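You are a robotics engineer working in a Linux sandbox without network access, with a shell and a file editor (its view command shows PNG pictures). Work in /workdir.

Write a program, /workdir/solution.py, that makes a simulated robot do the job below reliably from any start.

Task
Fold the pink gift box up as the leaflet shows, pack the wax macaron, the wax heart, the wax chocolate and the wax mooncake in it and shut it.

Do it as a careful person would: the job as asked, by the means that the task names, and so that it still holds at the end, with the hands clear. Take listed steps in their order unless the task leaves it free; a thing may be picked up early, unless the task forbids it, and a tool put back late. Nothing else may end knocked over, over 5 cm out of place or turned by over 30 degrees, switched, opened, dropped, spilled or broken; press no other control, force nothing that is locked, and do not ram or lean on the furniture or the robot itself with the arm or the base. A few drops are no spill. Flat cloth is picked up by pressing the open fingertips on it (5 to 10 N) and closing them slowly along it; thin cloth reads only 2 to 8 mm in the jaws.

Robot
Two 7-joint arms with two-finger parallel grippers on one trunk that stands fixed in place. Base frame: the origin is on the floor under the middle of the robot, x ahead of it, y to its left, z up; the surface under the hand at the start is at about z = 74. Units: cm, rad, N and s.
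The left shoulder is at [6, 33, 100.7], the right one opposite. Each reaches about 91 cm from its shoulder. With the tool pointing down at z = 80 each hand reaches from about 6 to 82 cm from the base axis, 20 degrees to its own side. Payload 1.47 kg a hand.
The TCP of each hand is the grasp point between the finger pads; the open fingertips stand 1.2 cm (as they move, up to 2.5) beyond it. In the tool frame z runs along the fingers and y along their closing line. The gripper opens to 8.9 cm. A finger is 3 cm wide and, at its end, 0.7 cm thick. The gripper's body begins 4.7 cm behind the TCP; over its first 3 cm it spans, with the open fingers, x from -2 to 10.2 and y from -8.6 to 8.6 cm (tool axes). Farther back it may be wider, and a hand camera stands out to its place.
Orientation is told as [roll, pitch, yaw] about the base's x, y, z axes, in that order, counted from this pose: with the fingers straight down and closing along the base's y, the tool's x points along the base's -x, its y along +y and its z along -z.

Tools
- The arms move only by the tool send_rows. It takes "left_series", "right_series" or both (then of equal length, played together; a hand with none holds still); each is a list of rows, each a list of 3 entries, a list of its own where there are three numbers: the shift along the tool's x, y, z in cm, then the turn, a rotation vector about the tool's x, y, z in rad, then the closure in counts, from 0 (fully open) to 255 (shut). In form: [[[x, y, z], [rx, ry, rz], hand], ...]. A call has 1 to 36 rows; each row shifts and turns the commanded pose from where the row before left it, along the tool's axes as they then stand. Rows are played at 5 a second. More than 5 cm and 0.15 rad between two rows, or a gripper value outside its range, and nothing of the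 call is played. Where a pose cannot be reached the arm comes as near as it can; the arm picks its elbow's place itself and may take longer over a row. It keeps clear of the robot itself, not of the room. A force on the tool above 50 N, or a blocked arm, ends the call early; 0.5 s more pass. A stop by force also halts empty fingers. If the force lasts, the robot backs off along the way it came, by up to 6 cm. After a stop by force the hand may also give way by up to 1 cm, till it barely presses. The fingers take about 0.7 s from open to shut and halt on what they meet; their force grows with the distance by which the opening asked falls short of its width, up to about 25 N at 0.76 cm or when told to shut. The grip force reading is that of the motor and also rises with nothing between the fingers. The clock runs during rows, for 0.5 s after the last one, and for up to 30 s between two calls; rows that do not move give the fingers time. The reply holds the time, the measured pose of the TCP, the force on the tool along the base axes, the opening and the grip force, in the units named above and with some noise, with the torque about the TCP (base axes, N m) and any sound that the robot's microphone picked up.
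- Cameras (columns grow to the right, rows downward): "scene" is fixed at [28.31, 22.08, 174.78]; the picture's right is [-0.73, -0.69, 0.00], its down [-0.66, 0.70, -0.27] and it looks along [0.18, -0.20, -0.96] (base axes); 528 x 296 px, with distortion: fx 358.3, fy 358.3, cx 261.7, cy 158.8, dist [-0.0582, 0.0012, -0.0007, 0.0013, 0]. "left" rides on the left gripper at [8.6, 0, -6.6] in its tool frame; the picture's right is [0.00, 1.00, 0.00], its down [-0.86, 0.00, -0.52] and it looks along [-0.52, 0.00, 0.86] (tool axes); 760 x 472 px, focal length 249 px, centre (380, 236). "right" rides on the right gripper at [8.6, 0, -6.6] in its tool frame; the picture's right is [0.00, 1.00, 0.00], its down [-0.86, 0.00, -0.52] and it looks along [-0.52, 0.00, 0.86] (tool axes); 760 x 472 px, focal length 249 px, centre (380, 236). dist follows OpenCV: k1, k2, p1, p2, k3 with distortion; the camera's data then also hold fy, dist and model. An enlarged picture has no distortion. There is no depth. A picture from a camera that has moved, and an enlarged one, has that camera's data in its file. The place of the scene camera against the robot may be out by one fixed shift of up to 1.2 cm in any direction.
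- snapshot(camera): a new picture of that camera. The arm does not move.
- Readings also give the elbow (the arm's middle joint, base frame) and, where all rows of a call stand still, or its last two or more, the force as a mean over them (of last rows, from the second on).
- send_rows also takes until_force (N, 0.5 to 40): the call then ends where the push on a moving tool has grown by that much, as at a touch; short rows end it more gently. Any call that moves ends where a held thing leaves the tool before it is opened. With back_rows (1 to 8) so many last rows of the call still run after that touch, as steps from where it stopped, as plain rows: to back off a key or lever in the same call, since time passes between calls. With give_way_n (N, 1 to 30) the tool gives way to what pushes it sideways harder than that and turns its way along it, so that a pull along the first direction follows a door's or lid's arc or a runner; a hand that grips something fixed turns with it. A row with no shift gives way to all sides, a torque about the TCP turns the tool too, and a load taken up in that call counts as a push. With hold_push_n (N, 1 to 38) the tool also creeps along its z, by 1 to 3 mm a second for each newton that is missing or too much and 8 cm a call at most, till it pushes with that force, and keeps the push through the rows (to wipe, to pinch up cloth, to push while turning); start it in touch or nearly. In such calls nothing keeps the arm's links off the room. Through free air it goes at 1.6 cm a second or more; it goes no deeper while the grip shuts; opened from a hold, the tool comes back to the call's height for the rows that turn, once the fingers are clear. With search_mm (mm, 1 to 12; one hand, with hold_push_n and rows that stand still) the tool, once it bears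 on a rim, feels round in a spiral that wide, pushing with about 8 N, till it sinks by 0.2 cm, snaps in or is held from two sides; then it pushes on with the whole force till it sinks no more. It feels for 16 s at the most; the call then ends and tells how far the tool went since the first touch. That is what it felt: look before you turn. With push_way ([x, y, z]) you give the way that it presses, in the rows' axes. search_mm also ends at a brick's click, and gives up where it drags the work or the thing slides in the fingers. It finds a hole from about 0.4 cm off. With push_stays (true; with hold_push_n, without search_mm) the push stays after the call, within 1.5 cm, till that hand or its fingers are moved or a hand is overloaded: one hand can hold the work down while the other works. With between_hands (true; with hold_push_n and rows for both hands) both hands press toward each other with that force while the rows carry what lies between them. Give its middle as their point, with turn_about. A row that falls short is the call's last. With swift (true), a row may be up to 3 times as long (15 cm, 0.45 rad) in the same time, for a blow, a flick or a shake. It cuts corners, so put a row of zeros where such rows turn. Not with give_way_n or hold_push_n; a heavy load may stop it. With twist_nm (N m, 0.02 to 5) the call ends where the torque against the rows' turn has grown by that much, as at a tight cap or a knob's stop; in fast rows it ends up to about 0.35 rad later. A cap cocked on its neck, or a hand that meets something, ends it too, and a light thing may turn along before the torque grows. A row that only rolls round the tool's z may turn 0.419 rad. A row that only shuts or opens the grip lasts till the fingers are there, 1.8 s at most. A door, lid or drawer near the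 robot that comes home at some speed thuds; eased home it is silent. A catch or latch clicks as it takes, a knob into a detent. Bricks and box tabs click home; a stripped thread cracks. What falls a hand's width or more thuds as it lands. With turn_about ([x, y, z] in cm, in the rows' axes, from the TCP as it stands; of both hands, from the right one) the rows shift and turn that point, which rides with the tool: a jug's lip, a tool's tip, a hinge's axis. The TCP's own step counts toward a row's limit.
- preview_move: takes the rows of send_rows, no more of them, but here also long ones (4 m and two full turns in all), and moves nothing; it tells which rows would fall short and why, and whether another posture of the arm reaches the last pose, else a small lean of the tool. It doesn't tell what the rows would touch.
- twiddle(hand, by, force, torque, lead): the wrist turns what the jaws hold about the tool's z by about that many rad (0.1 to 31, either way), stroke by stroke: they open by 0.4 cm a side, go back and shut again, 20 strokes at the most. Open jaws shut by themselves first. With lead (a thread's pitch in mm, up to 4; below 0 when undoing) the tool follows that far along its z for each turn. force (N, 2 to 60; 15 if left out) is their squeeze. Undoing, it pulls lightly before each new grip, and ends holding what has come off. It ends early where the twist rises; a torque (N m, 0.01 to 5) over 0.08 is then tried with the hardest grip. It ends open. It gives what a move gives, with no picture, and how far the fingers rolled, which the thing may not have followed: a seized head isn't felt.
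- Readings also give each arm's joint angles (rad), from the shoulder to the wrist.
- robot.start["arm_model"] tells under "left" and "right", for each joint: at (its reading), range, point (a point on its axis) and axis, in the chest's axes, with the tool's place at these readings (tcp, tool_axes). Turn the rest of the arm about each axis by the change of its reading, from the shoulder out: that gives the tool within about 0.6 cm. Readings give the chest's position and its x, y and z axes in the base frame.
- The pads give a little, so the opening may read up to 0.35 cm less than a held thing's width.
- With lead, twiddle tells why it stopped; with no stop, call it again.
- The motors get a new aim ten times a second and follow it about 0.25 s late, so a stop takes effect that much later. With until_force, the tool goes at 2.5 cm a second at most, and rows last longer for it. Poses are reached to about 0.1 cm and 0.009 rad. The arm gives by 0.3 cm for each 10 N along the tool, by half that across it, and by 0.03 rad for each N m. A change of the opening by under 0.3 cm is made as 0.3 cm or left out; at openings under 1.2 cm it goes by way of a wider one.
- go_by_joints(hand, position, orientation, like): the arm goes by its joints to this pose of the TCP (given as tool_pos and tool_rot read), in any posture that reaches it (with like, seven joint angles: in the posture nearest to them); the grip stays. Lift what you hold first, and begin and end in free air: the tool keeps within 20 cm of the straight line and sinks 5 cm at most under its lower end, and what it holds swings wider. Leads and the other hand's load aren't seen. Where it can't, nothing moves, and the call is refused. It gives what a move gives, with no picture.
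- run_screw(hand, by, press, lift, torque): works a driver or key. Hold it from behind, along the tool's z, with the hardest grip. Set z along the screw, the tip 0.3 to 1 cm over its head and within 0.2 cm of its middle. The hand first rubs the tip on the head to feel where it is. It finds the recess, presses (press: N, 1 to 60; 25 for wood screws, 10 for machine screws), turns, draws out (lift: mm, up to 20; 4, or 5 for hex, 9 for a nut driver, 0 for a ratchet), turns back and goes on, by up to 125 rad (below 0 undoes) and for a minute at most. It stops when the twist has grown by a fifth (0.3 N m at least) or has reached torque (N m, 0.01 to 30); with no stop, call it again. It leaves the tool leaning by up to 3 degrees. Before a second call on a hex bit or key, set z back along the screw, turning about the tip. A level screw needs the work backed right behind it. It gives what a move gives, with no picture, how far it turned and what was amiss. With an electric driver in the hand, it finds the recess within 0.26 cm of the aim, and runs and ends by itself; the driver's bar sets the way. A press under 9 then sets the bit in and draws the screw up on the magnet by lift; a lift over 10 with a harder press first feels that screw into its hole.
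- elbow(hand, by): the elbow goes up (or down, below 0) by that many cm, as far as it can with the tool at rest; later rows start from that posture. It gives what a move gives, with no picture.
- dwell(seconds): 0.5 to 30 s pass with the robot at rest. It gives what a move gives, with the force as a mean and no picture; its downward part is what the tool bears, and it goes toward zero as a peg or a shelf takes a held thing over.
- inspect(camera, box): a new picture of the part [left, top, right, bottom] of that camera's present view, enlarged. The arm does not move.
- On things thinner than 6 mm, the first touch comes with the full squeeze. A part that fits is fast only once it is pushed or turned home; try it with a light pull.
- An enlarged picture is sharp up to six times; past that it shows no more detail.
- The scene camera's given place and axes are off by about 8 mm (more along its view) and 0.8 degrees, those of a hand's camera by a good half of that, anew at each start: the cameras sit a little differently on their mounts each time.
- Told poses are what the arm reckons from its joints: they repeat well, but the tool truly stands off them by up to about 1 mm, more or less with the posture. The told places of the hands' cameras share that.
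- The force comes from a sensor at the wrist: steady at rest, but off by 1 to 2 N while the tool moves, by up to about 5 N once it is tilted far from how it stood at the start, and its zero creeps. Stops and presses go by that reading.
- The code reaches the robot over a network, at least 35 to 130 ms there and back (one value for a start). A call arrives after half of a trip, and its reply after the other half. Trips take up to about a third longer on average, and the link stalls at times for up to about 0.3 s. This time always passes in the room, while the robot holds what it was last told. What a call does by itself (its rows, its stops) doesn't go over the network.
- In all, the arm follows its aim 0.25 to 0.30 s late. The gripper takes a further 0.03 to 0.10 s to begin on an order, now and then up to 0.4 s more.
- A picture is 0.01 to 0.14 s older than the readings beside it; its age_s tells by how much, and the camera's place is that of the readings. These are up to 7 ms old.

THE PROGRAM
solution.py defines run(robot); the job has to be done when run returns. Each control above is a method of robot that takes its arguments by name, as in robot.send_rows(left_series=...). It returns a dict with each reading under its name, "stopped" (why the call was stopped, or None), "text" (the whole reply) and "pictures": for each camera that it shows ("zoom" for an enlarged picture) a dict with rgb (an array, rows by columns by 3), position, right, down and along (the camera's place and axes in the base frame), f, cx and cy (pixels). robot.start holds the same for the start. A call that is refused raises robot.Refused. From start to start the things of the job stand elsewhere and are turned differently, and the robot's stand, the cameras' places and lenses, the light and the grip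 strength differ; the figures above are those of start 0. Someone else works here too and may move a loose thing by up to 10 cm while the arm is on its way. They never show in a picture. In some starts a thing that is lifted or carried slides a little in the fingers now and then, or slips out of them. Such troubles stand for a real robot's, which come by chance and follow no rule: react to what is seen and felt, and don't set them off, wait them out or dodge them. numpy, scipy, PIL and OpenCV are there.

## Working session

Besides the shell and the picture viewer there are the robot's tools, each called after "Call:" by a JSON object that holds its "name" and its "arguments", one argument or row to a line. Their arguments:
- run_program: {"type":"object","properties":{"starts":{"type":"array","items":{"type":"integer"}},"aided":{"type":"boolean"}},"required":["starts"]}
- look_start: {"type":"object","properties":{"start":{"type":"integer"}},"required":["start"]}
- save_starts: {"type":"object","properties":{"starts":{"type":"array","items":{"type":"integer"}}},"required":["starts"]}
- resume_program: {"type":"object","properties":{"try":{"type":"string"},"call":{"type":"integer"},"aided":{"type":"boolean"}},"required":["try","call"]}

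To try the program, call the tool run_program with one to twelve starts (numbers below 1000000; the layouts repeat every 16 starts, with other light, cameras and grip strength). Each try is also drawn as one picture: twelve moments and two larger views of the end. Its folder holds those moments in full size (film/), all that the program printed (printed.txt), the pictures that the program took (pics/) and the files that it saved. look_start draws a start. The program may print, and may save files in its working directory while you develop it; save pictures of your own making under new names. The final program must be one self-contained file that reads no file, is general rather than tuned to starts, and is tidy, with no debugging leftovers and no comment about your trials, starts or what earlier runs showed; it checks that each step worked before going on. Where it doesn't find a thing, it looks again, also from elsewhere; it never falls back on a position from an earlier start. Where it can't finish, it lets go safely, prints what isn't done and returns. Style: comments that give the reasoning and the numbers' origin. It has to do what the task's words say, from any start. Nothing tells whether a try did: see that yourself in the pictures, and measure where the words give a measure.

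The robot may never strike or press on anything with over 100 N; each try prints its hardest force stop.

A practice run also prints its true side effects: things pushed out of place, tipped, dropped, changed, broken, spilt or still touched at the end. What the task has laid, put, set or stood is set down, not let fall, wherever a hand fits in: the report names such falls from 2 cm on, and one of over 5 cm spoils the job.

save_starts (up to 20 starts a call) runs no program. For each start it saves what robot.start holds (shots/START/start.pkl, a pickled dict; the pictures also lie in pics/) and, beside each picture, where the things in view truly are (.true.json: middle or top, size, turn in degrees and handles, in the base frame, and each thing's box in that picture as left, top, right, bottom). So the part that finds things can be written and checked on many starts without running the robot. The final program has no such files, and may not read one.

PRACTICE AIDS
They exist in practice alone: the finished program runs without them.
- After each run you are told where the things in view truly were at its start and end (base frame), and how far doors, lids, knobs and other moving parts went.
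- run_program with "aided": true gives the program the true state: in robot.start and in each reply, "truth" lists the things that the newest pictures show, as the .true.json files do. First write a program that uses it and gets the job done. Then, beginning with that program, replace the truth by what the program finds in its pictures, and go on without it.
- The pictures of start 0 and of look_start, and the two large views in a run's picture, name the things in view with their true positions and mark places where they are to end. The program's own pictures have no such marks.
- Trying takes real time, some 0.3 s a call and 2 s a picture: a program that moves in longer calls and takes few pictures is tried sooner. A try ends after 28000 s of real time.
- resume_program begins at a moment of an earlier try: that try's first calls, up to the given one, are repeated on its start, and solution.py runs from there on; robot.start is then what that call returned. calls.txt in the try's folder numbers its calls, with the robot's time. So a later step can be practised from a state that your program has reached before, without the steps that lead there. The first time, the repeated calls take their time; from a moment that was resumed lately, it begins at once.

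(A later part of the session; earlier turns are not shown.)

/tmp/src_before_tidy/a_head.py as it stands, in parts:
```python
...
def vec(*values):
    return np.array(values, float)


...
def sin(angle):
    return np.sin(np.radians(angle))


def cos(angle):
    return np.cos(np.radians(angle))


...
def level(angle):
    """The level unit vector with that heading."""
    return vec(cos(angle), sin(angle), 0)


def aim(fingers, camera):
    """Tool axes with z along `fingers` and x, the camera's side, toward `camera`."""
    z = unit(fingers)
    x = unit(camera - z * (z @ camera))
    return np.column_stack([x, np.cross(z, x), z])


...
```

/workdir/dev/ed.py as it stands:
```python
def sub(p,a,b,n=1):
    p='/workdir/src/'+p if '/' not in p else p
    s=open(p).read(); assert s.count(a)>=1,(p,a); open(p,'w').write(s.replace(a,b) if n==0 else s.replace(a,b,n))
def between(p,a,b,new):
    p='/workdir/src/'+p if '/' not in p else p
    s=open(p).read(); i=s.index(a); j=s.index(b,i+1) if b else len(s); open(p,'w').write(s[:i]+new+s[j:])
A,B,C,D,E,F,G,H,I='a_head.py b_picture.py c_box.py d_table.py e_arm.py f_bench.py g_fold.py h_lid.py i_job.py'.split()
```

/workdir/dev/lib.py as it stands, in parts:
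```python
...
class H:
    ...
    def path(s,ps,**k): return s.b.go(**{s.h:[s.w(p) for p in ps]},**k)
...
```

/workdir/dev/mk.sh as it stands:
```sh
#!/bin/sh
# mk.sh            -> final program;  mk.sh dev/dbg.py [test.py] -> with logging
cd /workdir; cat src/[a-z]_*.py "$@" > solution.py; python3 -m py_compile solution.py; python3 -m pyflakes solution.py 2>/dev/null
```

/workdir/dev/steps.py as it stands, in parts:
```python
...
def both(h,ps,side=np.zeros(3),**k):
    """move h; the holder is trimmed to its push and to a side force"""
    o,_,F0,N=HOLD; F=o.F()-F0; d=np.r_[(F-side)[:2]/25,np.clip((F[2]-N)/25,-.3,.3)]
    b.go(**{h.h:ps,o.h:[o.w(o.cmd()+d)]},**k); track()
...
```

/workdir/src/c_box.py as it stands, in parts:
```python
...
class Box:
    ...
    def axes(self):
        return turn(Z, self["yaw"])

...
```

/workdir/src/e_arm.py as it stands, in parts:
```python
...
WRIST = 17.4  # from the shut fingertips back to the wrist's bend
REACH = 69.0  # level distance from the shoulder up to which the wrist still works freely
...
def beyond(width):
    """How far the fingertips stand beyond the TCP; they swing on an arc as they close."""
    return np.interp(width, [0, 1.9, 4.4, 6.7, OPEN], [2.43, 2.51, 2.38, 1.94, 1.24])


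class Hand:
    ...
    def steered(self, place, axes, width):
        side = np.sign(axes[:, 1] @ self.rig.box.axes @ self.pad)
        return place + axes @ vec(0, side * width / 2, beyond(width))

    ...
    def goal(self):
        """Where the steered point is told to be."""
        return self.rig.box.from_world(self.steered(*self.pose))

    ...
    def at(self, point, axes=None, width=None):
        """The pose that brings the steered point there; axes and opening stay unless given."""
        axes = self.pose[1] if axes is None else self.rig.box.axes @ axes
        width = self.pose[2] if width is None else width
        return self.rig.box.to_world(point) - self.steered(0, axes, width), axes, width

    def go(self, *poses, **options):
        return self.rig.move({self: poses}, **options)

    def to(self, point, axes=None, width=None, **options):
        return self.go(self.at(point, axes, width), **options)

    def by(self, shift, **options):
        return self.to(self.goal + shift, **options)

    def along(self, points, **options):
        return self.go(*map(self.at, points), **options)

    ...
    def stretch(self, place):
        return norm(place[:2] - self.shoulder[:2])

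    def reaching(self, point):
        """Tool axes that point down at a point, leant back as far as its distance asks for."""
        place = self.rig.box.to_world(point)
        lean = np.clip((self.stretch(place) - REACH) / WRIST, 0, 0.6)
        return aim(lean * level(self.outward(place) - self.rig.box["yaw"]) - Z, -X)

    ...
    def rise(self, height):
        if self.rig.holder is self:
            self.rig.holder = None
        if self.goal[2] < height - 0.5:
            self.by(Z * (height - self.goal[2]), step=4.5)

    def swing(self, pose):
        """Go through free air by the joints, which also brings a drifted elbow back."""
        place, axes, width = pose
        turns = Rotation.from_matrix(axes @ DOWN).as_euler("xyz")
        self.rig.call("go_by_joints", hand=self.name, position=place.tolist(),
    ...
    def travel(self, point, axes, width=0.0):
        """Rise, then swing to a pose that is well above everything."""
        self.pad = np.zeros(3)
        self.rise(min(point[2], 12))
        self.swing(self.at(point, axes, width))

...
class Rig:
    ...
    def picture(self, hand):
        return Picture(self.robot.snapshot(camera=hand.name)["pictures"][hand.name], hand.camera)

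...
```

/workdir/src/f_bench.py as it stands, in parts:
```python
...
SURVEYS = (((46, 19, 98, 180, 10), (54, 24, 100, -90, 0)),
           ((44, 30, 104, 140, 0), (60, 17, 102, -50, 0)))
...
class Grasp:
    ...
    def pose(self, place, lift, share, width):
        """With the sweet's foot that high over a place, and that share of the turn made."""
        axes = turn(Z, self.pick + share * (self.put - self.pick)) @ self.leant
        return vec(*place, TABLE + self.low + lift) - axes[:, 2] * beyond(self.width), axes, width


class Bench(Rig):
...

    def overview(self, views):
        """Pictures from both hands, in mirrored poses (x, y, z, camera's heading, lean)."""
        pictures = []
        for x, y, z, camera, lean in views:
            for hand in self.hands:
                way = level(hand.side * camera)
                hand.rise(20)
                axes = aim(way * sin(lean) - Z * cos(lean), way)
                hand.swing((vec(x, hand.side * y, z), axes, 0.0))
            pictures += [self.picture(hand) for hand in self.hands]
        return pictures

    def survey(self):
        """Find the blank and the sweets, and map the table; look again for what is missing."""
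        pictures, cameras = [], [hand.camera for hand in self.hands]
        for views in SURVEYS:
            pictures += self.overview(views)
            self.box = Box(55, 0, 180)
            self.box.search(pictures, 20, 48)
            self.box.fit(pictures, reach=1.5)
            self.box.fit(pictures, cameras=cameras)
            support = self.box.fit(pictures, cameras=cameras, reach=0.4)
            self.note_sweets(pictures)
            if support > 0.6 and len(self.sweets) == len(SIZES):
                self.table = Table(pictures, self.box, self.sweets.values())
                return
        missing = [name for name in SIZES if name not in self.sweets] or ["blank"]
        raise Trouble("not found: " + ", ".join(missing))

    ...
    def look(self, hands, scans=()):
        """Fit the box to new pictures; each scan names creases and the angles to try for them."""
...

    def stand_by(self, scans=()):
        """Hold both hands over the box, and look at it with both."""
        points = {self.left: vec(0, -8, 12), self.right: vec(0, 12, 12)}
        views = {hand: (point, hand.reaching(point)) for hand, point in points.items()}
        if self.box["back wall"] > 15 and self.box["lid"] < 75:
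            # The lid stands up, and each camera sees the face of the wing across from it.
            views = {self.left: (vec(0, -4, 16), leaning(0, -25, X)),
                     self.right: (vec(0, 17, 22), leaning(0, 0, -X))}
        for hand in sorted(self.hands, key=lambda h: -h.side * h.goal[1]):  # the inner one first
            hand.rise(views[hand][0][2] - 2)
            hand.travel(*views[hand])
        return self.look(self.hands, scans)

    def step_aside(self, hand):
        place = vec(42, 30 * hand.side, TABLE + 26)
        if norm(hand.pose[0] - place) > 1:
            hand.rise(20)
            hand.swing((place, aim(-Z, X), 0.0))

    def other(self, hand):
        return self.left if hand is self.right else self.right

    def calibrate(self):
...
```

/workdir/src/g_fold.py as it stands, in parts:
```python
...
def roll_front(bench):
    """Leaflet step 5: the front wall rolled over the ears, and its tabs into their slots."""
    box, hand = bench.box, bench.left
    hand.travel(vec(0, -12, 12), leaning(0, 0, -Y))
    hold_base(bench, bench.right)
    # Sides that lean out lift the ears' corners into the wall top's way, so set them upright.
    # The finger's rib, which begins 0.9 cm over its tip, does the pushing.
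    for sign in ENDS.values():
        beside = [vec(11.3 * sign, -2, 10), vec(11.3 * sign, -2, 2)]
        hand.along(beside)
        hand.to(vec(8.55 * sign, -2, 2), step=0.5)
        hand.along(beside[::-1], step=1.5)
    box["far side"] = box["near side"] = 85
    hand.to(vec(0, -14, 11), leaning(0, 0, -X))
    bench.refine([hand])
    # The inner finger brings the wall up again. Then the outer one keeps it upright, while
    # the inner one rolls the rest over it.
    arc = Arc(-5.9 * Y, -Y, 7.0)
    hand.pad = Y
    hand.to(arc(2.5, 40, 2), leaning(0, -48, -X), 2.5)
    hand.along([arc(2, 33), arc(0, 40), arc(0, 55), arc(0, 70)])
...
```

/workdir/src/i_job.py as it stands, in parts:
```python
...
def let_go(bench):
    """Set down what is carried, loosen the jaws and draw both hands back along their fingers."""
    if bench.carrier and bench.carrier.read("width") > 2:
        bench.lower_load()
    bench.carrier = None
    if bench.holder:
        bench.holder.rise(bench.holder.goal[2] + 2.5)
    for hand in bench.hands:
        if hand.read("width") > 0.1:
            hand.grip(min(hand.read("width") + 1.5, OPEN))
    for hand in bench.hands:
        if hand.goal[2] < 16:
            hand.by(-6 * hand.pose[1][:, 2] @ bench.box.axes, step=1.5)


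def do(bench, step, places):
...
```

```bash
cd /workdir; for s in 41 42 43 44 45 46 47 36 39 57 38; do echo "== $s"; grep '^##' runs/096_start$s/log.txt | grep -v 'left the tool' | grep -v '^## look' | cut -c1-220; done
```

```text
== 41
## survey edge 33.0 [ 46.48   0.01 195.58] mac[45.7 20.5][ 0.1 -0. ] hea[54.5 22.7][-0.1  0.3] cho[ 70.8 -28.1][-0.   0.1] moo[ 51.2 -42.5][ 0. -0.]
## places [(50.0, 0.0), (50.0, 0.0), (50.0, 1.0)]
## plan 276 right chocolate [ 70.6 -28.2] -> [57.6 12.4] pick 133 put 176 lean 0
## plan 298 right mooncake [ 51.2 -42.4] -> [45.2 12.4] pick 48 put 49 lean 0
## plan 405 left macaron [45.8 20.5] -> [52.3 -2.9] pick 82 put 89 lean 0
## plan 422 left heart [54.6 22.7] -> [45.9 -3.1] pick 18 put 89 lean 0
## plan 439 left chocolate [57.8 12.4] -> [52.2  1.8] pick 86 put 89 lean 0
## plan 456 left mooncake [45.2 12.5] -> [46.   1.7] pick 62 put 89 lean 0
## The box is folded, packed and shut.
## end calls 541 clock 906.4 real 829
== 42
## survey edge 38.5 [ 55.38   0.27 212.76] mac[56.  21.9][ 0.1 -0. ] hea[46.3 19. ][ 0.  -0.3] cho[ 47.9 -17.9][ 0. -0.] moo[ 54.9 -31.8][ 0.1 -0. ]
## places [(48.0, -4.0), (48.0, -4.0), (48.0, 1.0)]
## plan 16 right chocolate [ 47.8 -18.2] -> [ 47.2 -32.4] pick -12 put 30 lean 0
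## plan 50 right chocolate [ 47.1 -32.5] -> [ 47.2 -34. ] pick 30 put -1 lean 0
## plan 72 right mooncake [ 54.9 -31.8] -> [ 55.2 -33.2] pick 1 put 0 lean 0
## plan 359 right chocolate [ 47.4 -34. ] -> [42.4 12.4] pick 0 put 6 lean 0
## plan 382 right mooncake [ 55.3 -33.2] -> [55.2 12.4] pick 59 put 57 lean 0
## plan 505 left macaron [55.8 21.9] -> [51.7 -2.2] pick 97 put 91 lean 0
## plan 522 left heart [46.2 18.8] -> [45.4 -2.4] pick 40 put 91 lean 0
## plan 539 left chocolate [42.3 12.4] -> [51.4  2.7] pick 96 put 91 lean 0
## plan 556 left mooncake [55.2 12.4] -> [45.3  2.2] pick 97 put 91 lean 0
## The box is folded, packed and shut.
## end calls 643 clock 1054.4 real 892
== 43
## survey edge 33.5 [ 47.57   8.75 176.14] mac[39.  27.8][ 0.1 -0.1] hea[59.6 26.3][-0.  -0.3] cho[ 47.5 -26.3][0.2 0. ] moo[ 56.8 -30.9][0.1 0.1]
## places [(48.5, 1.5), (48.5, 1.5), (48.5, 1.5)]
## plan 28 right chocolate [ 47.5 -26.1] -> [ 47.6 -28.4] pick -80 put 6 lean 0
## plan 311 right chocolate [ 48.  -28.5] -> [42.4 13.2] pick 7 put 6 lean 0
## plan 334 right mooncake [ 57.1 -30.9] -> [56.8 13.6] pick 62 put 57 lean 0
## plan 441 left macaron [38.8 27.9] -> [52.  -1.2] pick 91 put 92 lean 0
## plan 458 left heart [59.6 26.4] -> [45.6 -1.8] pick 112 put 93 lean 0
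## plan 475 left chocolate [42.1 12.9] -> [51.5  3.5] pick 97 put 93 lean 0
## plan 492 left mooncake [56.6 13.5] -> [45.4  2.9] pick 128 put 93 lean -12
## The box is folded, packed and shut.
## end calls 578 clock 960.9 real 844
== 44
## survey edge 37.75 [ 50.81   4.96 162.01] mac[41.6 26.8][ 0.1 -0. ] hea[52.9 25.3][-0.3  0. ] cho[ 65.8 -35.4][ 0.1 -0. ] moo[ 68.8 -28.9][0. 0.]
## places [(52.0, 0.0), (52.0, 0.0), (52.0, 1.0)]
## plan 276 right chocolate [ 65.8 -35.4] -> [57.6 12.4] pick -17 put -93 lean 0
## plan 299 right mooncake [ 68.9 -28.9] -> [47.2 12.4] pick 13 put 17 lean 0
## plan 406 left macaron [41.6 26.8] -> [54.8 -3.9] pick 90 put 92 lean 0
## plan 423 left heart [53.  25.3] -> [48.5 -4.4] pick 80 put 92 lean 0
## plan 441 left chocolate [58.2 12.7] -> [54.4  0.8] pick 90 put 92 lean 0
## plan 458 left mooncake [47.1 12.2] -> [48.3  0.3] pick 73 put 92 lean 12
## The box is folded, packed and shut.
## end calls 558 clock 958.7 real 829
== 45
## survey edge 33.25 [ 48.04   1.34 193.63] mac[37.9 25.4][0.2 0.1] hea[53.4 26.2][-0.1  0.4] cho[ 50.8 -27.1][0.1 0.1] moo[ 64.5 -29.7][0.  0.1]
## places [(48.5, 1.5), (48.5, 1.5), (48.5, 1.5)]
## plan 268 right chocolate [ 50.5 -27.1] -> [53.2 13.2] pick -29 put 0 lean 0
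## plan 291 right mooncake [ 64.6 -30.4] -> [44.  13.2] pick -7 put -9 lean 0
## plan 423 left macaron [38.2 25.5] -> [51.2 -1.9] pick 86 put 87 lean 0
## plan 441 left heart [53.6 25.9] -> [44.8 -1.7] pick 1 put 88 lean 0
## plan 459 left chocolate [53.3 13.3] -> [51.2  2.9] pick 87 put 88 lean 0
## plan 476 left mooncake [44.2 13.4] -> [45.  3.] pick -7 put 88 lean 12
## The box is folded, packed and shut.
## end calls 561 clock 995.9 real 860
== 46
## survey edge 43.0 [ 63.08   4.42 160.21] mac[71.9 28.6][0.  0.1] hea[57.1 25.8][0.1 0.4] cho[ 53.8 -22.7][-0.1 -0.1] moo[ 56. -29.][-0.1 -0.1]
## places [(52.0, 0.0), (52.3, 0.0), (52.3, 1.0)]
## plan 16 right chocolate [ 53.8 -22.9] -> [ 48.4 -28.4] pick 100 put 66 lean 0
## plan 295 right chocolate [ 48.4 -28.4] -> [47.6 12.4] pick -24 put 2 lean 0
## plan 318 right mooncake [ 56. -29.] -> [56.8 12.4] pick 24 put 26 lean 0
## plan 425 left macaron [71.9 28.5] -> [55.6 -3.2] pick 66 put 90 lean 0
## plan 442 left heart [56.9 25.6] -> [49.3 -3.2] pick 11 put 90 lean 0
## plan 459 left chocolate [48.1 12.1] -> [55.5  1.7] pick 94 put 90 lean 0
## plan 476 left mooncake [56.8 12.4] -> [49.3  1.5] pick 77 put 90 lean 0
## The box is folded, packed and shut.
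## end calls 563 clock 934.6 real 819
== 47
## survey edge 37.75 [ 50.98   0.77 188.1 ] mac[67.9 24.8][0.1 0. ] hea[53.4 22.9][ 0.3 -0.2] cho[ 56.1 -31.2][ 0.1 -0.1] moo[ 66.3 -30.8][0.  0.1]
## places [(52.0, 0.0), (52.0, 0.0), (52.0, 1.0)]
## plan 275 right chocolate [ 56.3 -31.2] -> [56.4 12.4] pick 85 put 87 lean 0
## plan 298 right mooncake [ 66.3 -30.8] -> [47.2 12.4] pick -7 put 2 lean 0
## plan 404 left macaron [67.8 24.8] -> [54.9 -3.2] pick 92 put 90 lean 0
## plan 421 left heart [53.3 22.7] -> [48.5 -3.5] pick 57 put 90 lean 12
## plan 438 left chocolate [56.4 12.3] -> [54.6  1.5] pick 87 put 90 lean 0
## plan 455 left mooncake [47.  12.4] -> [48.4  1.2] pick 73 put 90 lean 0
## The box is folded, packed and shut.
## end calls 542 clock 910.2 real 801
== 36
## survey edge 42.75 [ 60.07  -5.88 150.17] mac[58. 17.][-0.1 -0.1] hea[75.6 27.4][0.2 0.3] cho[ 67. -28.][ 0.1 -0. ] moo[ 49.  -35.3][ 0.2 -0. ]
## places [(50.0, -4.0), (52.05, -4.0), (52.05, 1.0)]
## plan 306 right chocolate [ 66.6 -27.8] -> [47.6 12.4] pick 41 put 2 lean 0
## plan 316 right chocolate [ 67. -28.] -> [47.6 12.4] pick 39 put 2 lean 12
## plan 319 right chocolate [ 72.  -24.9] -> [47.6 12.4] pick 131 put 92 lean 0
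## plan 342 right mooncake [ 49.1 -35.4] -> [49.2 19.6] pick 26 put 35 lean 0
## plan 465 left macaron [57.9 17. ] -> [55.2 -2.3] pick 92 put 89 lean 0
## plan 482 left heart [75.6 27.4] -> [48.7 -2.4] pick 135 put 90 lean -12
## plan 499 left chocolate [47.6 12.2] -> [55.   2.6] pick 93 put 90 lean 0
## plan 516 left mooncake [49.  19.5] -> [48.8  2.3] pick 102 put 90 lean 0
## The box is folded, packed and shut.
## end calls 602 clock 1003.3 real 901
== 39
## survey edge 47.75 [ 59.18  -0.56 164.11] mac[56.4 20.9][ 0.1 -0. ] hea[69.9 28.2][0.4 0.2] cho[ 58.3 -31.9][-0.1 -0.1] moo[ 75.9 -11.7][ 0.  -0.1]
## places [(52.75, -4.0), (57.05, -4.0), (57.05, 1.0)]
## plan 296 right chocolate [ 58.4 -31.9] -> [52.4 12.4] pick 64 put 0 lean 0
## plan 318 right mooncake [ 75.7 -11.8] -> [51.6 17.6] pick 46 put 77 lean 24
## plan 439 left macaron [56.5 21.1] -> [60.2 -2.5] pick 16 put 88 lean 0
## plan 456 left heart [70.  28.4] -> [53.8 -2.4] pick 125 put 88 lean 0
## plan 474 left chocolate [52.4 12.6] -> [60.1  2.3] pick 88 put 88 lean 0
## plan 491 left mooncake [51.7 17.8] -> [53.9  2.3] pick 81 put 88 lean 24
## plan 497 left mooncake [53.5 13.2] -> [53.9  2.3] pick 87 put 88 lean 0
## plan 501 left mooncake [54.5 11.4] -> [53.9  2.3] pick 85 put 88 lean 24
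## The box is folded, packed and shut.
## end calls 587 clock 1009.7 real 909
== 57
## survey edge 33.0 [ 46.45   0.19 195.59] mac[45.7 20.6][0.1 0.1] hea[54.3 22.8][-0.3  0.4] cho[ 70.8 -28. ][0.  0.2] moo[ 51.2 -42.4][0.  0.1]
## places [(50.0, 0.0), (50.0, 0.0), (50.0, 1.0)]
## plan 279 right chocolate [ 70.5 -27.7] -> [57.6 12.4] pick 137 put 176 lean 0
## plan 301 right mooncake [ 51.3 -42.2] -> [45.2 12.4] pick 28 put 34 lean 0
## plan 407 left macaron [45.6 20.5] -> [53.3 -2.6] pick 52 put 91 lean 0
## plan 424 left heart [54.5 22.7] -> [46.9 -2.9] pick 18 put 92 lean 0
## plan 441 left chocolate [57.8 12.4] -> [53.   2.2] pick 85 put 92 lean 0
## plan 458 left mooncake [45.1 12.3] -> [46.9  1.7] pick 92 put 92 lean 0
## The box is folded, packed and shut.
## end calls 545 clock 919.1 real 818
== 38
## survey edge 43.0 [ 58.82   0.79 180.36] mac[56.9 24.3][-0.   0.1] hea[70.2 27.6][-0.2  0.4] cho[ 62.4 -31.1][-0.2 -0. ] moo[ 54.9 -28.8][-0.2  0.1]
## places [(52.0, 0.0), (52.3, 0.0), (52.3, 1.0)]
## plan 278 right chocolate [ 62.3 -31.2] -> [57.6 12.4] pick 82 put -3 lean 0
## plan 301 right mooncake [ 54.8 -28.9] -> [47.6 12.4] pick 34 put 32 lean 0
## plan 407 left macaron [57.1 24.4] -> [54.9 -2.8] pick 90 put 90 lean 0
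## plan 425 left heart [70.2 27.4] -> [48.5 -3.1] pick 25 put 91 lean 0
## plan 443 left chocolate [57.3 12.6] -> [54.7  1.9] pick 86 put 91 lean 0
## plan 460 left mooncake [47.4 12.5] -> [48.5  1.5] pick 93 put 91 lean 0
## The box is folded, packed and shut.
## end calls 545 clock 950.9 real 832
```

```bash
cd /workdir; cat src/a_head.py src/h_lid.py; cat dev/dbg.py; cat dev/rs.py; cat dev/x4.py
```

```text
"""Fold the pink gift box as its leaflet shows, pack the four wax sweets and shut it.

Lengths are in cm, forces in N and angles in degrees. The box frame has its origin on the
table under the middle of the box's base; +u runs along the front wall toward the robot,
+v toward the lid (the robot's right) and +z up.
"""
import re
from collections import namedtuple
from contextlib import suppress
from itertools import product

import cv2
import numpy as np
from scipy.ndimage import distance_transform_edt, map_coordinates
from scipy.spatial.transform import Rotation

TABLE = 74.0  # height of the table top, as the task gives it
X, Y, Z = np.eye(3)


class Trouble(Exception):
    """Something did not go as it should."""


def vec(*values):
    return np.array(values, float)


def norm(vector):
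    return float(np.linalg.norm(vector))


def unit(vector):
    return np.asarray(vector, float) / norm(vector)


def sin(angle):
    return np.sin(np.radians(angle))


def cos(angle):
    return np.cos(np.radians(angle))


def heading(vector):
    return float(np.degrees(np.arctan2(vector[1], vector[0])))


def wrap(angle):
    return (angle + 180) % 360 - 180


def turn(axis, angle):
    """Matrix of a turn about a unit axis."""
    cross = np.array([[0, -axis[2], axis[1]], [axis[2], 0, -axis[0]], [-axis[1], axis[0], 0]])
    return np.eye(3) + sin(angle) * cross + (1 - cos(angle)) * cross @ cross


def level(angle):
    """The level unit vector with that heading."""
    return vec(cos(angle), sin(angle), 0)


def aim(fingers, camera):
    """Tool axes with z along `fingers` and x, the camera's side, toward `camera`."""
    z = unit(fingers)
    x = unit(camera - z * (z @ camera))
    return np.column_stack([x, np.cross(z, x), z])


def leaning(lean_u, lean_v, camera):
    """Tool axes pointing down, with the wrist leant over toward +u and +v by these angles."""
    return aim(vec(-sin(lean_u) / cos(lean_u), -sin(lean_v) / cos(lean_v), -1), camera)



# ---------------------------------------------------------------------------- the lid

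FRONT_FOOT = vec(0, -6.05, 0)  # the tray tips about this edge


def lid_frame(back_wall, lid=0.0, tip=0.0):
    """The lid crease's middle and the lid's axes (u, along it, off its inner face)."""
    crease = vec(0, 5.9, HALF) + turn(X, back_wall) @ vec(0, 3.9, 0)
    return FRONT_FOOT + turn(X, tip) @ (crease - FRONT_FOOT), turn(X, tip + back_wall + lid)


def raise_back_wall(bench):
    """Leaflet step 6: the back wall up, with the lid.

    A push on the lid's far edge only bends the lid's own crease. So the tray is tipped until
    the lid stands in the air, and the other hand takes it by its faces and turns it.
    """
    left, right = bench.hands
    start = max(bench.box["back wall"], 0)
    most = max(35 - start, 0)

    def tray(tip):
        place = FRONT_FOOT + turn(X, tip) @ (vec(0, -5.5, 1.8) - FRONT_FOOT)
        return left.at(place, turn(X, tip) @ leaning(0, 0, -X))

    def on_lid(angle, tip, along=8.8, width=None):
        crease, axes = lid_frame(angle, 0, tip)
        return right.at(crease + along * axes[:, 1], axes @ aim(-Y, -X), width)

    right.travel(vec(2, 20, 24), leaning(0, 0, -X))
    bench.pinch_front(1.8)
    right.swing(on_lid(start, most, 17, 5.0))
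    left.go(*map(tray, np.linspace(0, most, 8)))
    right.go(on_lid(start, most))
    if not 0.1 < right.grip(0.0) < 0.7:
        raise Trouble("the lid is not in the jaws")
    angles = np.linspace(start, 90, 19)
    tips = np.maximum(most - 0.78 * (angles - start), 0)
    bench.move({left: list(map(tray, tips)), right: list(map(on_lid, angles, tips))})
    bench.wait(SETTING_TIME)
    right.go(*[on_lid(angle, 0) for angle in range(85, 54, -5)])
    right.grip(4.0)
    right.go(on_lid(53, 0, 17))
    bench.box["back wall"] = 46
    left.grip(3.0)


def fold_wing(bench, sign):
    """Roll a wing up between the pads, then sweep it on and squeeze it against the lid."""
    hand, rest, lid = bench.right, bench.box["back wall"], bench.box["lid"]
    held = rest + 11  # the lid is lifted off its rest, so that it follows the hand without play

    def on_wing(angle, back_wall, along=7.6, width=None):
        crease, axes = lid_frame(back_wall, lid)
        out = vec(sign * cos(angle), 0, sin(angle))
        fingers = -cos(10) * Y - sin(10) * out
        point = vec(7.25 * sign, 7.6, 0) + 2.3 * out - fingers * (along - 7.6)
        return hand.at(crease + axes @ point, axes @ aim(fingers, -sign * out), width)

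    def astride(back_wall, inset, slant, width, along=7.6):
        """One pad's edge under the lid, `inset` from the wing's crease; the other over it."""
        crease, axes = lid_frame(back_wall, lid)
        across = vec(sign * sin(slant), 0, cos(slant))
        aside = vec(sign * cos(slant), 0, -sin(slant))
        point = vec(sign * (7.25 - inset), along, -HALF) + across * width / 2 + 1.4 * aside
        return hand.at(crease + axes @ point, axes @ aim(-Y, -sign * aside), width)

    def sweep(angle):
        """The upper pad on the wing's back, 2.2 cm from its crease."""
        jaws = 2.2 * level(angle) + HALF * level(angle - 90) + vec(1.7, HALF, 0)
        return astride(held, 1.7, 90 - heading(jaws), norm(jaws))

    name = "near wing" if sign > 0 else "far wing"
    if bench.box[name] < 45:
        start = max(bench.box[name], 0)
        hand.swing(on_wing(start, rest, 17, 5.5))
        hand.go(on_wing(start, rest))
        if not 0.1 < hand.grip(0.0) < 0.7:
            raise Trouble("the wing is not in the jaws")
        hand.go(*[on_wing(angle, held) for angle in np.linspace(start, 116, 15)])
        bench.wait(SETTING_TIME)
        hand.go(*[on_wing(angle, held) for angle in (100, 90, 80, 70)], on_wing(70, rest + 3))
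        hand.grip(3.0)
        hand.go(on_wing(70, rest + 3, 15))
        hand.go(astride(rest - 8, 1.7, 50, 7.0, 15.5))
    else:
        hand.swing(astride(rest - 8, 1.7, 50, 7.0, 17))
    hand.go(astride(rest - 8, 1.7, 50, 7.0), astride(held, 1.7, 50, 7.0))
    for angles in ((55, 70, 85, 85), (100, 115, 130, 130)):
        hand.go(*map(sweep, angles), step=0.7)
    hand.go(astride(held, 2.2, 0, 2.1), astride(held, 3.7, 0, 2.1), step=0.5)
    hand.go(*[astride(held, 3.7, 0, width) for width in (1.6, 1.25, 1.25)])  # to 165 degrees
    bench.wait(SETTING_TIME)
    hand.go(astride(held, 3.5, 0, 2.0), astride(held, 3, 0, 3.0), astride(held, 2.5, 0, 4.5),
            astride(rest - 3, 2.5, 0, 6.0), astride(rest - 3, 2.5, 0, 6.0, 16))
    bench.box[name] = 97


def fold_flap(bench):
    """Crease the flap only part way: its spring against the front wall keeps the lid shut."""
    hand, rest, lid = bench.right, bench.box["back wall"], bench.box["lid"]
    low, top, start = rest - 7, 70, max(bench.box["flap"], 0)

    def on_flap(angle, back_wall, along=0.55, width=None):
        crease, axes = lid_frame(back_wall, lid)
        flap = axes @ turn(X, angle)
        return hand.at(crease + 10.85 * axes[:, 1] + along * flap[:, 1], flap @ aim(-Y, -X), width)

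    hand.swing(on_flap(start, rest, 6, 6.0))
    hand.go(on_flap(start, rest))
    if not 0.1 < hand.grip(0.0) < 0.7:
        raise Trouble("the flap is not in the jaws")
    hand.go(*map(on_flap, np.linspace(start, top, 11), np.linspace(rest, low, 11)))
    bench.wait(SETTING_TIME)
    hand.go(*[on_flap(angle, low + 2) for angle in (60, 52, 44)])
    hand.grip(4.0)
    hand.go(on_flap(44, low + 2, 8))
    bench.box["flap"], bench.box["back wall"] = 38, rest - 5


def fold_lid_edges(bench):
    """Leaflet step 7: the lid's two wings and its flap in."""
    bench.right.travel(vec(2, 22, 24), leaning(0, 0, -X))
    bench.pinch_front(1.8)
    bench.left.by(-0.5 * Z)  # about 8 N on the table, against the other hand's twisting
    for end in ("near", "far"):
        if bench.box[end + " wing"] < 86:
            fold_wing(bench, ENDS[end])
    if bench.box["flap"] < 25:
        fold_flap(bench)
    bench.left.by(0.5 * Z)
    bench.left.grip(3.0)


def shut_lid(bench):
    """Leaflet step 8: the lid down, with its flap tucked inside the front wall."""
    left, right = bench.hands
    box, behind = bench.box, leaning(0, 35, -X)

    def on_lid(back_wall, lid, along, gap):
        crease, axes = lid_frame(back_wall, lid)
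        return crease + axes @ vec(-1, along, -HALF - gap)

    left.travel(vec(1, -10, 12), leaning(0, -20, -Y))
    left.press(vec(1, -6.3, 4.1), leaning(0, -20, -Y), 15)
    right.rise(22)
    right.travel(vec(-1, 28, 18), behind)
    # The fingers' back raises the lid by its end, and then their tip brings it over.
    right.along([vec(-1, 24, 6)]
                + [on_lid(angle, 0, 10.85, 0) + vec(0, 0.2, -1) for angle in range(25, 91, 5)]
                + [on_lid(90, angle, 9.5 - angle / 16, 0.4) for angle in range(10, 51, 4)])
    # Opened, one finger lies on the lid and the other behind the back wall. So this hand
    # alone keeps the lid down and bears the push on the flap, and the other is free.
    right.pad = -Y
    right.go(*[right.at(on_lid(90, 50, along, -0.12), width=width)
               for along, width in ((5, 0.0), (4, 0.0), (4, 1.5), (4, 3.0), (4, 4.4), (4, 4.4))])
    bench.holder = None
    left.along([left.goal + vec(0, -0.3, 1.2), vec(1, -11, 7)])
    right.along([on_lid(90, angle, 3.9, -0.12) - shove * Y
                 for angle, shove in ((55, 0), (60, 0), (65, 0.2), (67, 0.4))])
    box["x"], box["y"] = box.to_world(-0.45 * Y)[:2]  # the box now bears on the rear finger
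    wanted = right.goal

    def step(edge, lean=0):
        """Move the thin edge of the left fingers, while the right ones are kept where wanted."""
        axes = leaning(0, -lean, -Y)
        hold = right.goal + np.clip(wanted - right.tip, -0.3, 0.3) * [0, 0.8, 0.8]
        bench.move({left: [left.at(edge + 1.55 * axes[:, 0], axes)], right: [right.at(hold)]})

    step(vec(1, -8.85, 5.8))
    hinge = on_lid(90, 66, 10.85, -HALF) * [0, 1, 1] + vec(1, 0.05, 0)
    for angle in (15, 28, 40, 52, 62, 72, 80):
        edge = hinge - 3.15 * vec(0, cos(angle), sin(angle)) - 1.6 * Z
        edge[2] = max(edge[2], 4.55)  # just over the wall top
        step(edge)
    # The flap's tip is now inside the wall. Lower it in, while the finger leans out of the way.
    for lean in (5, 9, 13, 16, 18):
        wanted = wanted + vec(0, -0.04, -0.17)
        step(edge - 0.008 * lean * Y, lean)
        step(edge - 0.008 * lean * Y, lean)
    left.by(vec(0, -3, 0.5))
    for _ in range(5):
        wanted[2] = max(wanted[2] - 0.25, 4.0)
        step(vec(1, -8, 5.5), 18)
    right.by(vec(0, 1.5, 3))
    box.state.update({"back wall": 87, "lid": 93, "flap": 86, "far wing": 93, "near wing": 93})
    # Gripping and pushing have tilted the wall top a little; press it level again.
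    right.rise(12)
    bench.step_aside(right)
    left.to(vec(0, -5.6, 8), leaning(0, 0, -X))
    bench.refine([left])
    press_ridge(bench)


# ======================= debugging (not part of the final program)
import json as _json, sys as _sys, time as _time, pickle as _pickle, traceback as _tb
np.set_printoptions(precision=2, suppress=True, linewidth=220)
_TH = {}; _LF = open('log.txt', 'w'); _N = [0]
_MAP = {n: 'pink gift box ' + n.replace('near', 'right').replace('far', 'left').replace('wing', 'lid wing').replace('flap', 'lid flap') for n in NAMES[1:]}
def _ab(n): return ''.join(w[0] for w in n.split()) if ' ' in n else n[:3]
def _log(*a): _LF.write(' '.join(map(str, a)) + '\n'); _LF.flush()
def _say(*a): _log('##', *a)
def _loud(*a): _sys.stdout.write(' '.join(map(str, (_N[0],) + a)) + '\n'); _log('##', *a)
def print(*a): (_say if 'is folded' in a[0] else _loud)(*a)
def _where():
    f = _sys._getframe(2); out = []
    while f:
        if f.f_code.co_name not in ('call', 'move', 'go', 'to', 'by', 'along', '_call', '<lambda>', 'run', 'work', '_run', '<module>', '_w', '_look', 'do', 'refine'): out.append('%s:%d' % (f.f_code.co_name, f.f_lineno))
        if f.f_code.co_name in ('run', '_run'): break
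        f = f.f_back
    return '<'.join(out[:2])
class _Proxy:
    def __init__(s, r): s.r = r; s.start = r.start; s.Refused = r.Refused; s.bench = None
    def __getattr__(s, k):
        f = getattr(s.r, k)
        def _w(**a):
            try: r = f(**a)
            except s.r.Refused as e: _say('REFUSED', k, _where(), e); raise
            _N[0] += 1; fresh = {}
            for t in r.get('truth') or []: _TH[t['name']] = t; fresh[t['name']] = t
            extra = [l[:170] for l in r['text'].split('\n') if not l.startswith(('left_', 'right_', 'clock', 'chest', 'left joints', 'right joints', 'taken', 'stops so', 'hardest')) and 'as much as was asked' not in l]
            b = s.bench
            if 'clock' in r and b:
                old = b.reading; b.reading = r; x = _TH.get('pink gift box')
                _log(_N[0], '%.0f' % r['clock'], _where(), k[:4], *['| %s %s F%s w%.2f/%.0f' % (h.name[0], h.tip, h.force.round(1), h.read('width'), h.read('finger_force')) for h in b.hands],
                     '|', x and (x['centre'][:2], x['yaw'], x['tilt']), ' '.join('%s%d' % (_ab(n), round(fresh[m]['now'])) for n, m in _MAP.items() if m in fresh and abs(fresh[m]['now']) > 1.5), *extra)
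                b.reading = old
            else: _log(_N[0], _where(), k, a.get('camera'))
            if [l for l in extra if 'click' not in l]: _say('  !', _N[0], _where(), *extra)
            return r
        return _w
_look0 = Bench.look; _LOOKS = []
def _look(self, hands, scans=()):
    before = dict(self.box.state); n0 = _N[0]
    try: P = _look0(self, hands, scans)
    finally:
        _LOOKS.append(dict(n=n0, hands=[h.name for h in hands], before=before, after=dict(self.box.state), scans=scans, where=_where(), cams={h.name: (h.camera.grey, h.camera.mount.copy()) for h in self.hands}, truth={k: dict(v) for k, v in _TH.items() if 'gift' in k or 'wax' in k}))
        _pickle.dump(_LOOKS, open('looks.pkl', 'wb'))
    b = self.box; x = _TH.get('pink gift box'); f = _say if scans else _log
    f('look', _N[0], _where(), 's%.2f' % b.support(P), vec(b['x'], b['y'], wrap(b['yaw'] - 180)), 'err' if x else '', vec(b['x'] - x['centre'][0], b['y'] - x['centre'][1], wrap(b['yaw'] - x['yaw'])) if x else '',
      ' '.join('%s%d%s' % (_ab(n), round(b[n]), '/%d' % round(_TH[_MAP[n]]['now']) if _MAP[n] in _TH else '') for c, _ in scans for n in c))
    if scans or len(hands) == 2:
        self_state = dict(box=dict(b.state), cams=[(h.camera.grey, h.camera.mount) for h in self.hands], sweets={k: s.outline for k, s in self.sweets.items()}, n=_N[0], edge=self.table.edge, clutter=np.float16(self.table.clutter))
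        _pickle.dump(self_state, open('state_%03d.pkl' % _N[0], 'wb'))
    return P
Bench.look = _look
def _wrap(cls, name, fmt):
    f0 = getattr(cls, name) if isinstance(cls, type) else globals()[name]
    def _w(*a, **k):
        r = f0(*a, **k); fmt(r, *a, **k); return r
    setattr(cls, name, _w) if isinstance(cls, type) else globals().__setitem__(name, _w)
def _sw(self): return ' '.join('%s%s%s' % (k[:3], s.centre.round(1), (s.centre - _TH['wax ' + k]['centre'][:2]).round(1) if 'wax ' + k in _TH else '') for k, s in self.sweets.items())
_wrap(Bench, 'survey', lambda r, s: _say('survey edge', s.table.edge, vec(s.box['x'], s.box['y'], s.box['yaw']), _sw(s)))
_wrap(Bench, 'calibrate', lambda r, s: _log('cal', [h.camera.mount for h in s.hands]))
_wrap(None, 'choose_places', lambda r, s: _say('places', [(p['x'], p['y']) for p in r] and [(float(p['x']), float(p['y'])) for p in r]))
_wrap(Bench, 'plan_grasp', lambda g, s, h, sw, spot, put: _say('plan', _N[0], h.name, sw.name, sw.centre.round(1), '->', spot.round(1), 'pick %d put %d lean %d' % (g.pick, g.put, np.degrees(np.arcsin(g.leant[0, 2])))))
_wrap(Bench, 'carry', lambda r, s, *a, **k: _log('carried', _sw(s)))
_wrap(Bench, 'seek', lambda r, s, n: _say('seek', _N[0], n))
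_init0 = Bench.__init__
def _init(self, robot): _init0(self, robot); robot.bench = self
Bench.__init__ = _init
def _restore(bench, st):
    bench.box.state.update(st['box']); bench.sweets = {k: Sweet(k, np.array(o)) for k, o in st['sweets'].items()}
    for sw in bench.sweets.values():
        u, v, _ = bench.box.from_world(vec(*sw.centre, TABLE)); sw.packed = abs(u) < 4.6 and -2.9 < v < 4.0
    for h, (g, m) in zip(bench.hands, st['cams']): h.camera.grey = np.float32(g); h.camera.mount[:] = m
    t = bench.table = Table.__new__(Table); t.points = t.CORNER + t.CELL * np.moveaxis(np.indices(t.SHAPE), 0, -1); t.edge = st['edge']; t.on_top = t.points[..., 0] > t.edge + 1; t.clutter = np.float32(st['clutter'])
def _resume(robot, blob, first, last=99, pre=None):
    import base64, zlib
    bench = Bench(robot); _restore(bench, _pickle.loads(zlib.decompress(base64.b64decode(blob))))
    _N[0] = _BASE
    for h in bench.hands:
        if h.pose[2] < 0.1: h.pose = *h.pose[:2], 0.0
    places = choose_places(bench) if _PLACES is None else [Box(x, y, 180) for x, y in _PLACES]
    if pre: pre(bench)
    try:
        for step in STEPS[first:last + 1]: do(bench, step, places)
    except Trouble as t: _say('STOPPED', t); let_go(bench)
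    return bench
def _true(bench, hand):
    bench.picture(hand); x = _TH['pink gift box']; b = bench.box
    b['x'], b['y'], b['yaw'] = x['centre'][0], x['centre'][1], x['yaw']
    for n, m in _MAP.items():
        if m in _TH: b[n] = _TH[m]['now']
def _bench(robot, n):
    import base64, zlib
    bench = Bench(robot); _restore(bench, _pickle.loads(zlib.decompress(base64.b64decode(_BLOB)))); _N[0] = n
    return bench
_run0 = run
def run(robot):
    t = _time.time(); p = _Proxy(robot)
    try: globals().get('_test', _run0)(p)
    except Exception: _loud(_tb.format_exc()[-900:])
    _loud('end calls', _N[0], 'clock', p.bench.reading['clock'], 'real %.0f' % (_time.time() - t))
#!/usr/bin/env python3
"""rs.py RUN CALL FIRST [LAST] [extra.py]: build a solution that resumes from the state pickled at that call"""
import sys,glob,zlib,base64,re,os,ast
run,st=(sys.argv[1]+':*').split(':')[:2]; run,call,first=int(run),int(sys.argv[2]),int(sys.argv[3]); last=int(sys.argv[4]) if len(sys.argv)>4 else 99
d=glob.glob('/workdir/runs/%03d_start%s'%(run,st))[0]
blob=base64.b64encode(zlib.compress(open(d+'/state_%03d.pkl'%call,'rb').read())).decode()
m=re.search(r'places (\[.*\])',open(d+'/log.txt').read())
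extra=open(sys.argv[5]).read() if len(sys.argv)>5 else '_pre = None\n'
open('/workdir/dev/_rs.py','w').write('\n_BASE=%d; _PLACES=%s\n_BLOB=%r\ndef _test(robot):\n    _log("## places", _PLACES); _resume(robot,_BLOB,%d,%d,_pre)\n'%(call,m[1] if m else None,blob,first,last)+extra)
os.system('sh /workdir/dev/mk.sh dev/dbg.py dev/_rs.py'); print(os.path.basename(d),call)
def _pre(b):
    b.right.push=20; b.holder=b.right
    let_go(b); b.stand_by([FRONT_SCAN])
```

```bash
cd /workdir; cat > /tmp/e1.py <<'EOF'
import sys; sys.path.insert(0,'/workdir/dev')
from ed import *
sub(E,'''    def reaching(self, point):
        """Tool axes that point down at a point, leant back as far as its distance asks for."""''','''    def reaching(self, point, camera=-X):
        """Tool axes that point down at a point, leant back as far as its distance asks for."""''')
sub(E,'''self.rig.box["yaw"]) - Z, -X)''','''self.rig.box["yaw"]) - Z, camera)''')
sub(E,'''        if self.goal[2] < height - 0.5:
            self.by(Z * (height - self.goal[2]), step=4.5)
''','''        if self.goal[2] < height - 0.5:
            # A stretched arm cannot rise straight up, so it draws back a little on the way.
            wrist = self.steered(*self.pose) - WRIST * self.pose[1][:, 2]
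            outward = level(self.outward(wrist) - self.rig.box["yaw"])
            excess = max(self.stretch(wrist) - REACH - 1, 0)
            self.by(Z * (height - self.goal[2]) - 1.5 * excess * outward, step=4.5)
''')
sub(G,'''        beside = [vec(11.3 * sign, -2, 10), vec(11.3 * sign, -2, 2)]
        hand.along(beside)
        hand.to(vec(8.55 * sign, -2, 2), step=0.5)
        hand.along(beside[::-1], step=1.5)
''','''        axes = hand.reaching(vec(11.3 * sign, -2, 0), -Y)
        over, beside, against = [hand.at(vec(u * sign, -2, z) + 2.1 * axes[:, 2], axes)
                                 for u, z in ((11.3, 12.1), (11.3, 4.1), (8.55, 4.1))]
        hand.go(over, beside)
        hand.go(against, step=0.5)
        hand.go(beside, over, step=1.5)
''')
between(F,'    def overview(self, views):','    def survey(self):','''    def spread(self, x, y, z, camera, lean):
        """Hold the hands high over the table, in mirrored poses."""
        for hand in self.hands:
            way = level(hand.side * camera)
            hand.rise(20)
            hand.swing((vec(x, hand.side * y, z), aim(way * sin(lean) - Z * cos(lean), way), 0.0))

    def overview(self, views):
        pictures = []
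        for view in views:
            self.spread(*view)
            pictures += [self.picture(hand) for hand in self.hands]
        return pictures

''')
sub(F,'''    def stand_by(self, scans=()):
        """Hold both hands over the box, and look at it with both."""
''','''    def hover(self):
        """Hold both hands over the box."""
''')
sub(F,'''            hand.travel(*views[hand])
        return self.look(self.hands, scans)
''','''            hand.travel(*views[hand])

    def stand_by(self, scans=()):
        """Look at the box with both hands; if need be, find it again from higher up."""
        self.hover()
        with suppress(Trouble):
            return self.look(self.hands, scans)
        self.spread(*SURVEYS[0][0])
        self.look(self.hands, scans)
        self.hover()
        return self.look(self.hands, scans)
''')
sub(I,'''        if hand.goal[2] < 16:
            hand.by(-6 * hand.pose[1][:, 2] @ bench.box.axes, step=1.5)
''','''        if hand.goal[2] < 16:
            with suppress(Trouble):  # part of the way is enough
                hand.by(-6 * hand.pose[1][:, 2] @ bench.box.axes, step=1.5)
''')
EOF
python3 /tmp/e1.py; grep -n "def overview" -A10 src/f_bench.py | head -30; grep -n "def survey" -B3 -A3 src/f_bench.py; ls runs/096_start35/*.pkl; python3 dev/rs.py 96:35 293 4 8
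```

```text
61:    def overview(self, views):
62-        pictures = []
63-        for view in views:
64-            self.spread(*view)
65-            pictures += [self.picture(hand) for hand in self.hands]
66-        return pictures
67-
68-    def survey(self):
69-        """Find the blank and the sweets, and map the table; look again for what is missing."""
70-        pictures, cameras = [], [hand.camera for hand in self.hands]
71-        for views in SURVEYS:
65-            pictures += [self.picture(hand) for hand in self.hands]
66-        return pictures
67-
68:    def survey(self):
69-        """Find the blank and the sweets, and map the table; look again for what is missing."""
70-        pictures, cameras = [], [hand.camera for hand in self.hands]
71-        for views in SURVEYS:
runs/096_start35/looks.pkl
runs/096_start35/state_014.pkl
runs/096_start35/state_036.pkl
runs/096_start35/state_058.pkl
runs/096_start35/state_070.pkl
runs/096_start35/state_082.pkl
runs/096_start35/state_084.pkl
runs/096_start35/state_088.pkl
runs/096_start35/state_092.pkl
runs/096_start35/state_169.pkl
runs/096_start35/state_191.pkl
runs/096_start35/state_203.pkl
runs/096_start35/state_250.pkl
runs/096_start35/state_293.pkl
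096_start35 293
```

```bash
cd /workdir; python3 - <<'EOF'
import sys; sys.path.insert(0,'/workdir/dev')
from ed import *
sub(E,'wrist = self.steered(*self.pose) - WRIST * self.pose[1][:, 2]','wrist = self.pose[0] - (WRIST - beyond(0)) * self.pose[1][:, 2]')
EOF
python3 dev/rs.py 96:35 293 4 8
```

```text
096_start35 293
```

Call:
{"name": "resume_program", "arguments": {
  "try": "096_start35",
  "call": 293,
  "aided": true
}}

```text
start 35: the program ran to its end; ended at 1081 s after 378 calls; force stops 0; side effects: none; picture: runs/097_start35/film.png
truly, at the start (base frame, cm): pink gift box middle [65.9, -15.4, 74.1], turned 168.0 degrees; wax macaron middle [55.5, 5.7, 75.0], turned -136.0 degrees; pink gift box inside top [65.9, -15.5, 74.3], turned 168.0 degrees; wax heart middle [74.5, 8.1, 74.9], turned 71.0 degrees; wax chocolate middle [53.3, -42.9, 74.8], turned 159.0 degrees; wax mooncake middle [75.4, -29.4, 74.9], turned -165.0 degrees; core pin middle [57.0, 25.5, 77.3], turned -90.0 degrees; core pin middle [57.0, 29.5, 77.3], turned -90.0 degrees; pink gift box right front ear middle [58.2, -5.6, 74.1], turned to -0.0 degrees (shut 90.0, open 0.0); core pin middle [57.0, 33.5, 77.3], turned -90.0 degrees; pin block middle [57.0, 31.5, 75.0], turned -90.0 degrees; pink gift box right lid wing middle [54.3, -28.8, 74.1], turned to 0.0 degrees (shut 90.0, open 0.0); pink gift box right back ear middle [54.9, -21.1, 74.1], turned to 0.0 degrees (shut 90.0, open 0.0); pink gift box right side middle [56.5, -13.4, 74.1], turned to 0.0 degrees (shut 90.0, open 0.0); core pin middle [57.0, 37.5, 77.3], turned -90.0 degrees; pink gift box inner wall middle [68.5, -3.2, 74.1], turned to 0.0 degrees (shut 90.0, open 0.0)
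truly, at the end (base frame, cm): pink gift box middle [57.4, 1.9, 74.1], turned -179.0 degrees; pink gift box inside top [57.4, 1.7, 74.3], turned -179.0 degrees; pink gift box wall top middle [57.3, 7.5, 78.0], turned to 92.2 degrees (shut 90.0, open 0.0); pink gift box lid flap middle [57.3, 6.7, 76.5], turned to 84.1 degrees (shut 90.0, open 0.0); pink gift box front wall middle [57.2, 7.8, 76.1], turned to 89.3 degrees (shut 90.0, open 0.0); pink gift box inner wall middle [57.3, 7.2, 76.1], turned to 88.5 degrees (shut 90.0, open 0.0); pink gift box lid middle [57.4, 1.2, 78.0], turned to 93.3 degrees (shut 90.0, open 0.0); pink gift box left front ear middle [62.5, 7.6, 76.1], turned to 89.5 degrees (shut 90.0, open 0.0); pink gift box back wall middle [57.5, -4.1, 76.1], turned to 86.8 degrees (shut 90.0, open 0.0); pink gift box left back ear middle [62.9, -3.6, 76.1], turned to 89.2 degrees (shut 90.0, open 0.0); pink gift box left lid wing middle [64.4, 1.6, 76.6], turned to 97.6 degrees (shut 90.0, open 0.0); pink gift box left side middle [65.0, 2.1, 76.1], turned to 89.3 degrees (shut 90.0, open 0.0); pink gift box right lid wing middle [50.3, 1.3, 76.6], turned to 95.9 degrees (shut 90.0, open 0.0); pink gift box right side middle [49.7, 1.7, 76.1], turned to 89.3 degrees (shut 90.0, open 0.0); core pin middle [57.0, 25.5, 77.3], turned -90.0 degrees; core pin middle [57.0, 29.5, 77.3], turned -90.0 degrees
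truly, parts that move: pink gift box right front ear turns from 90 (shut) to 0 (open) degrees: -0 at the start, -32.4 to 153.7 on the way, 89.5 at the end; pink gift box right lid wing turns from 90 (shut) to 0 (open) degrees: 0 at the start, -0.3 to 161.6 on the way, 95.9 at the end; pink gift box right back ear turns from 90 (shut) to 0 (open) degrees: 0 at the start, -32.3 to 153.6 on the way, 89.2 at the end; pink gift box right side turns from 90 (shut) to 0 (open) degrees: 0 at the start, -0.5 to 147.3 on the way, 89.3 at the end; pink gift box inner wall turns from 90 (shut) to 0 (open) degrees: 0 at the start, 0 to 105.1 on the way, 88.5 at the end; pink gift box back wall turns from 90 (shut) to 0 (open) degrees: -0 at the start, -0 to 90.7 on the way, 86.8 at the end; pink gift box lid turns from 90 (shut) to 0 (open) degrees: -0 at the start, -4.4 to 93.4 on the way, 93.3 at the end; pink gift box left lid wing turns from 90 (shut) to 0 (open) degrees: 0 at the start, -0.1 to 164.2 on the way, 97.6 at the end
671 end calls 671 clock 1081.0 real 649
```

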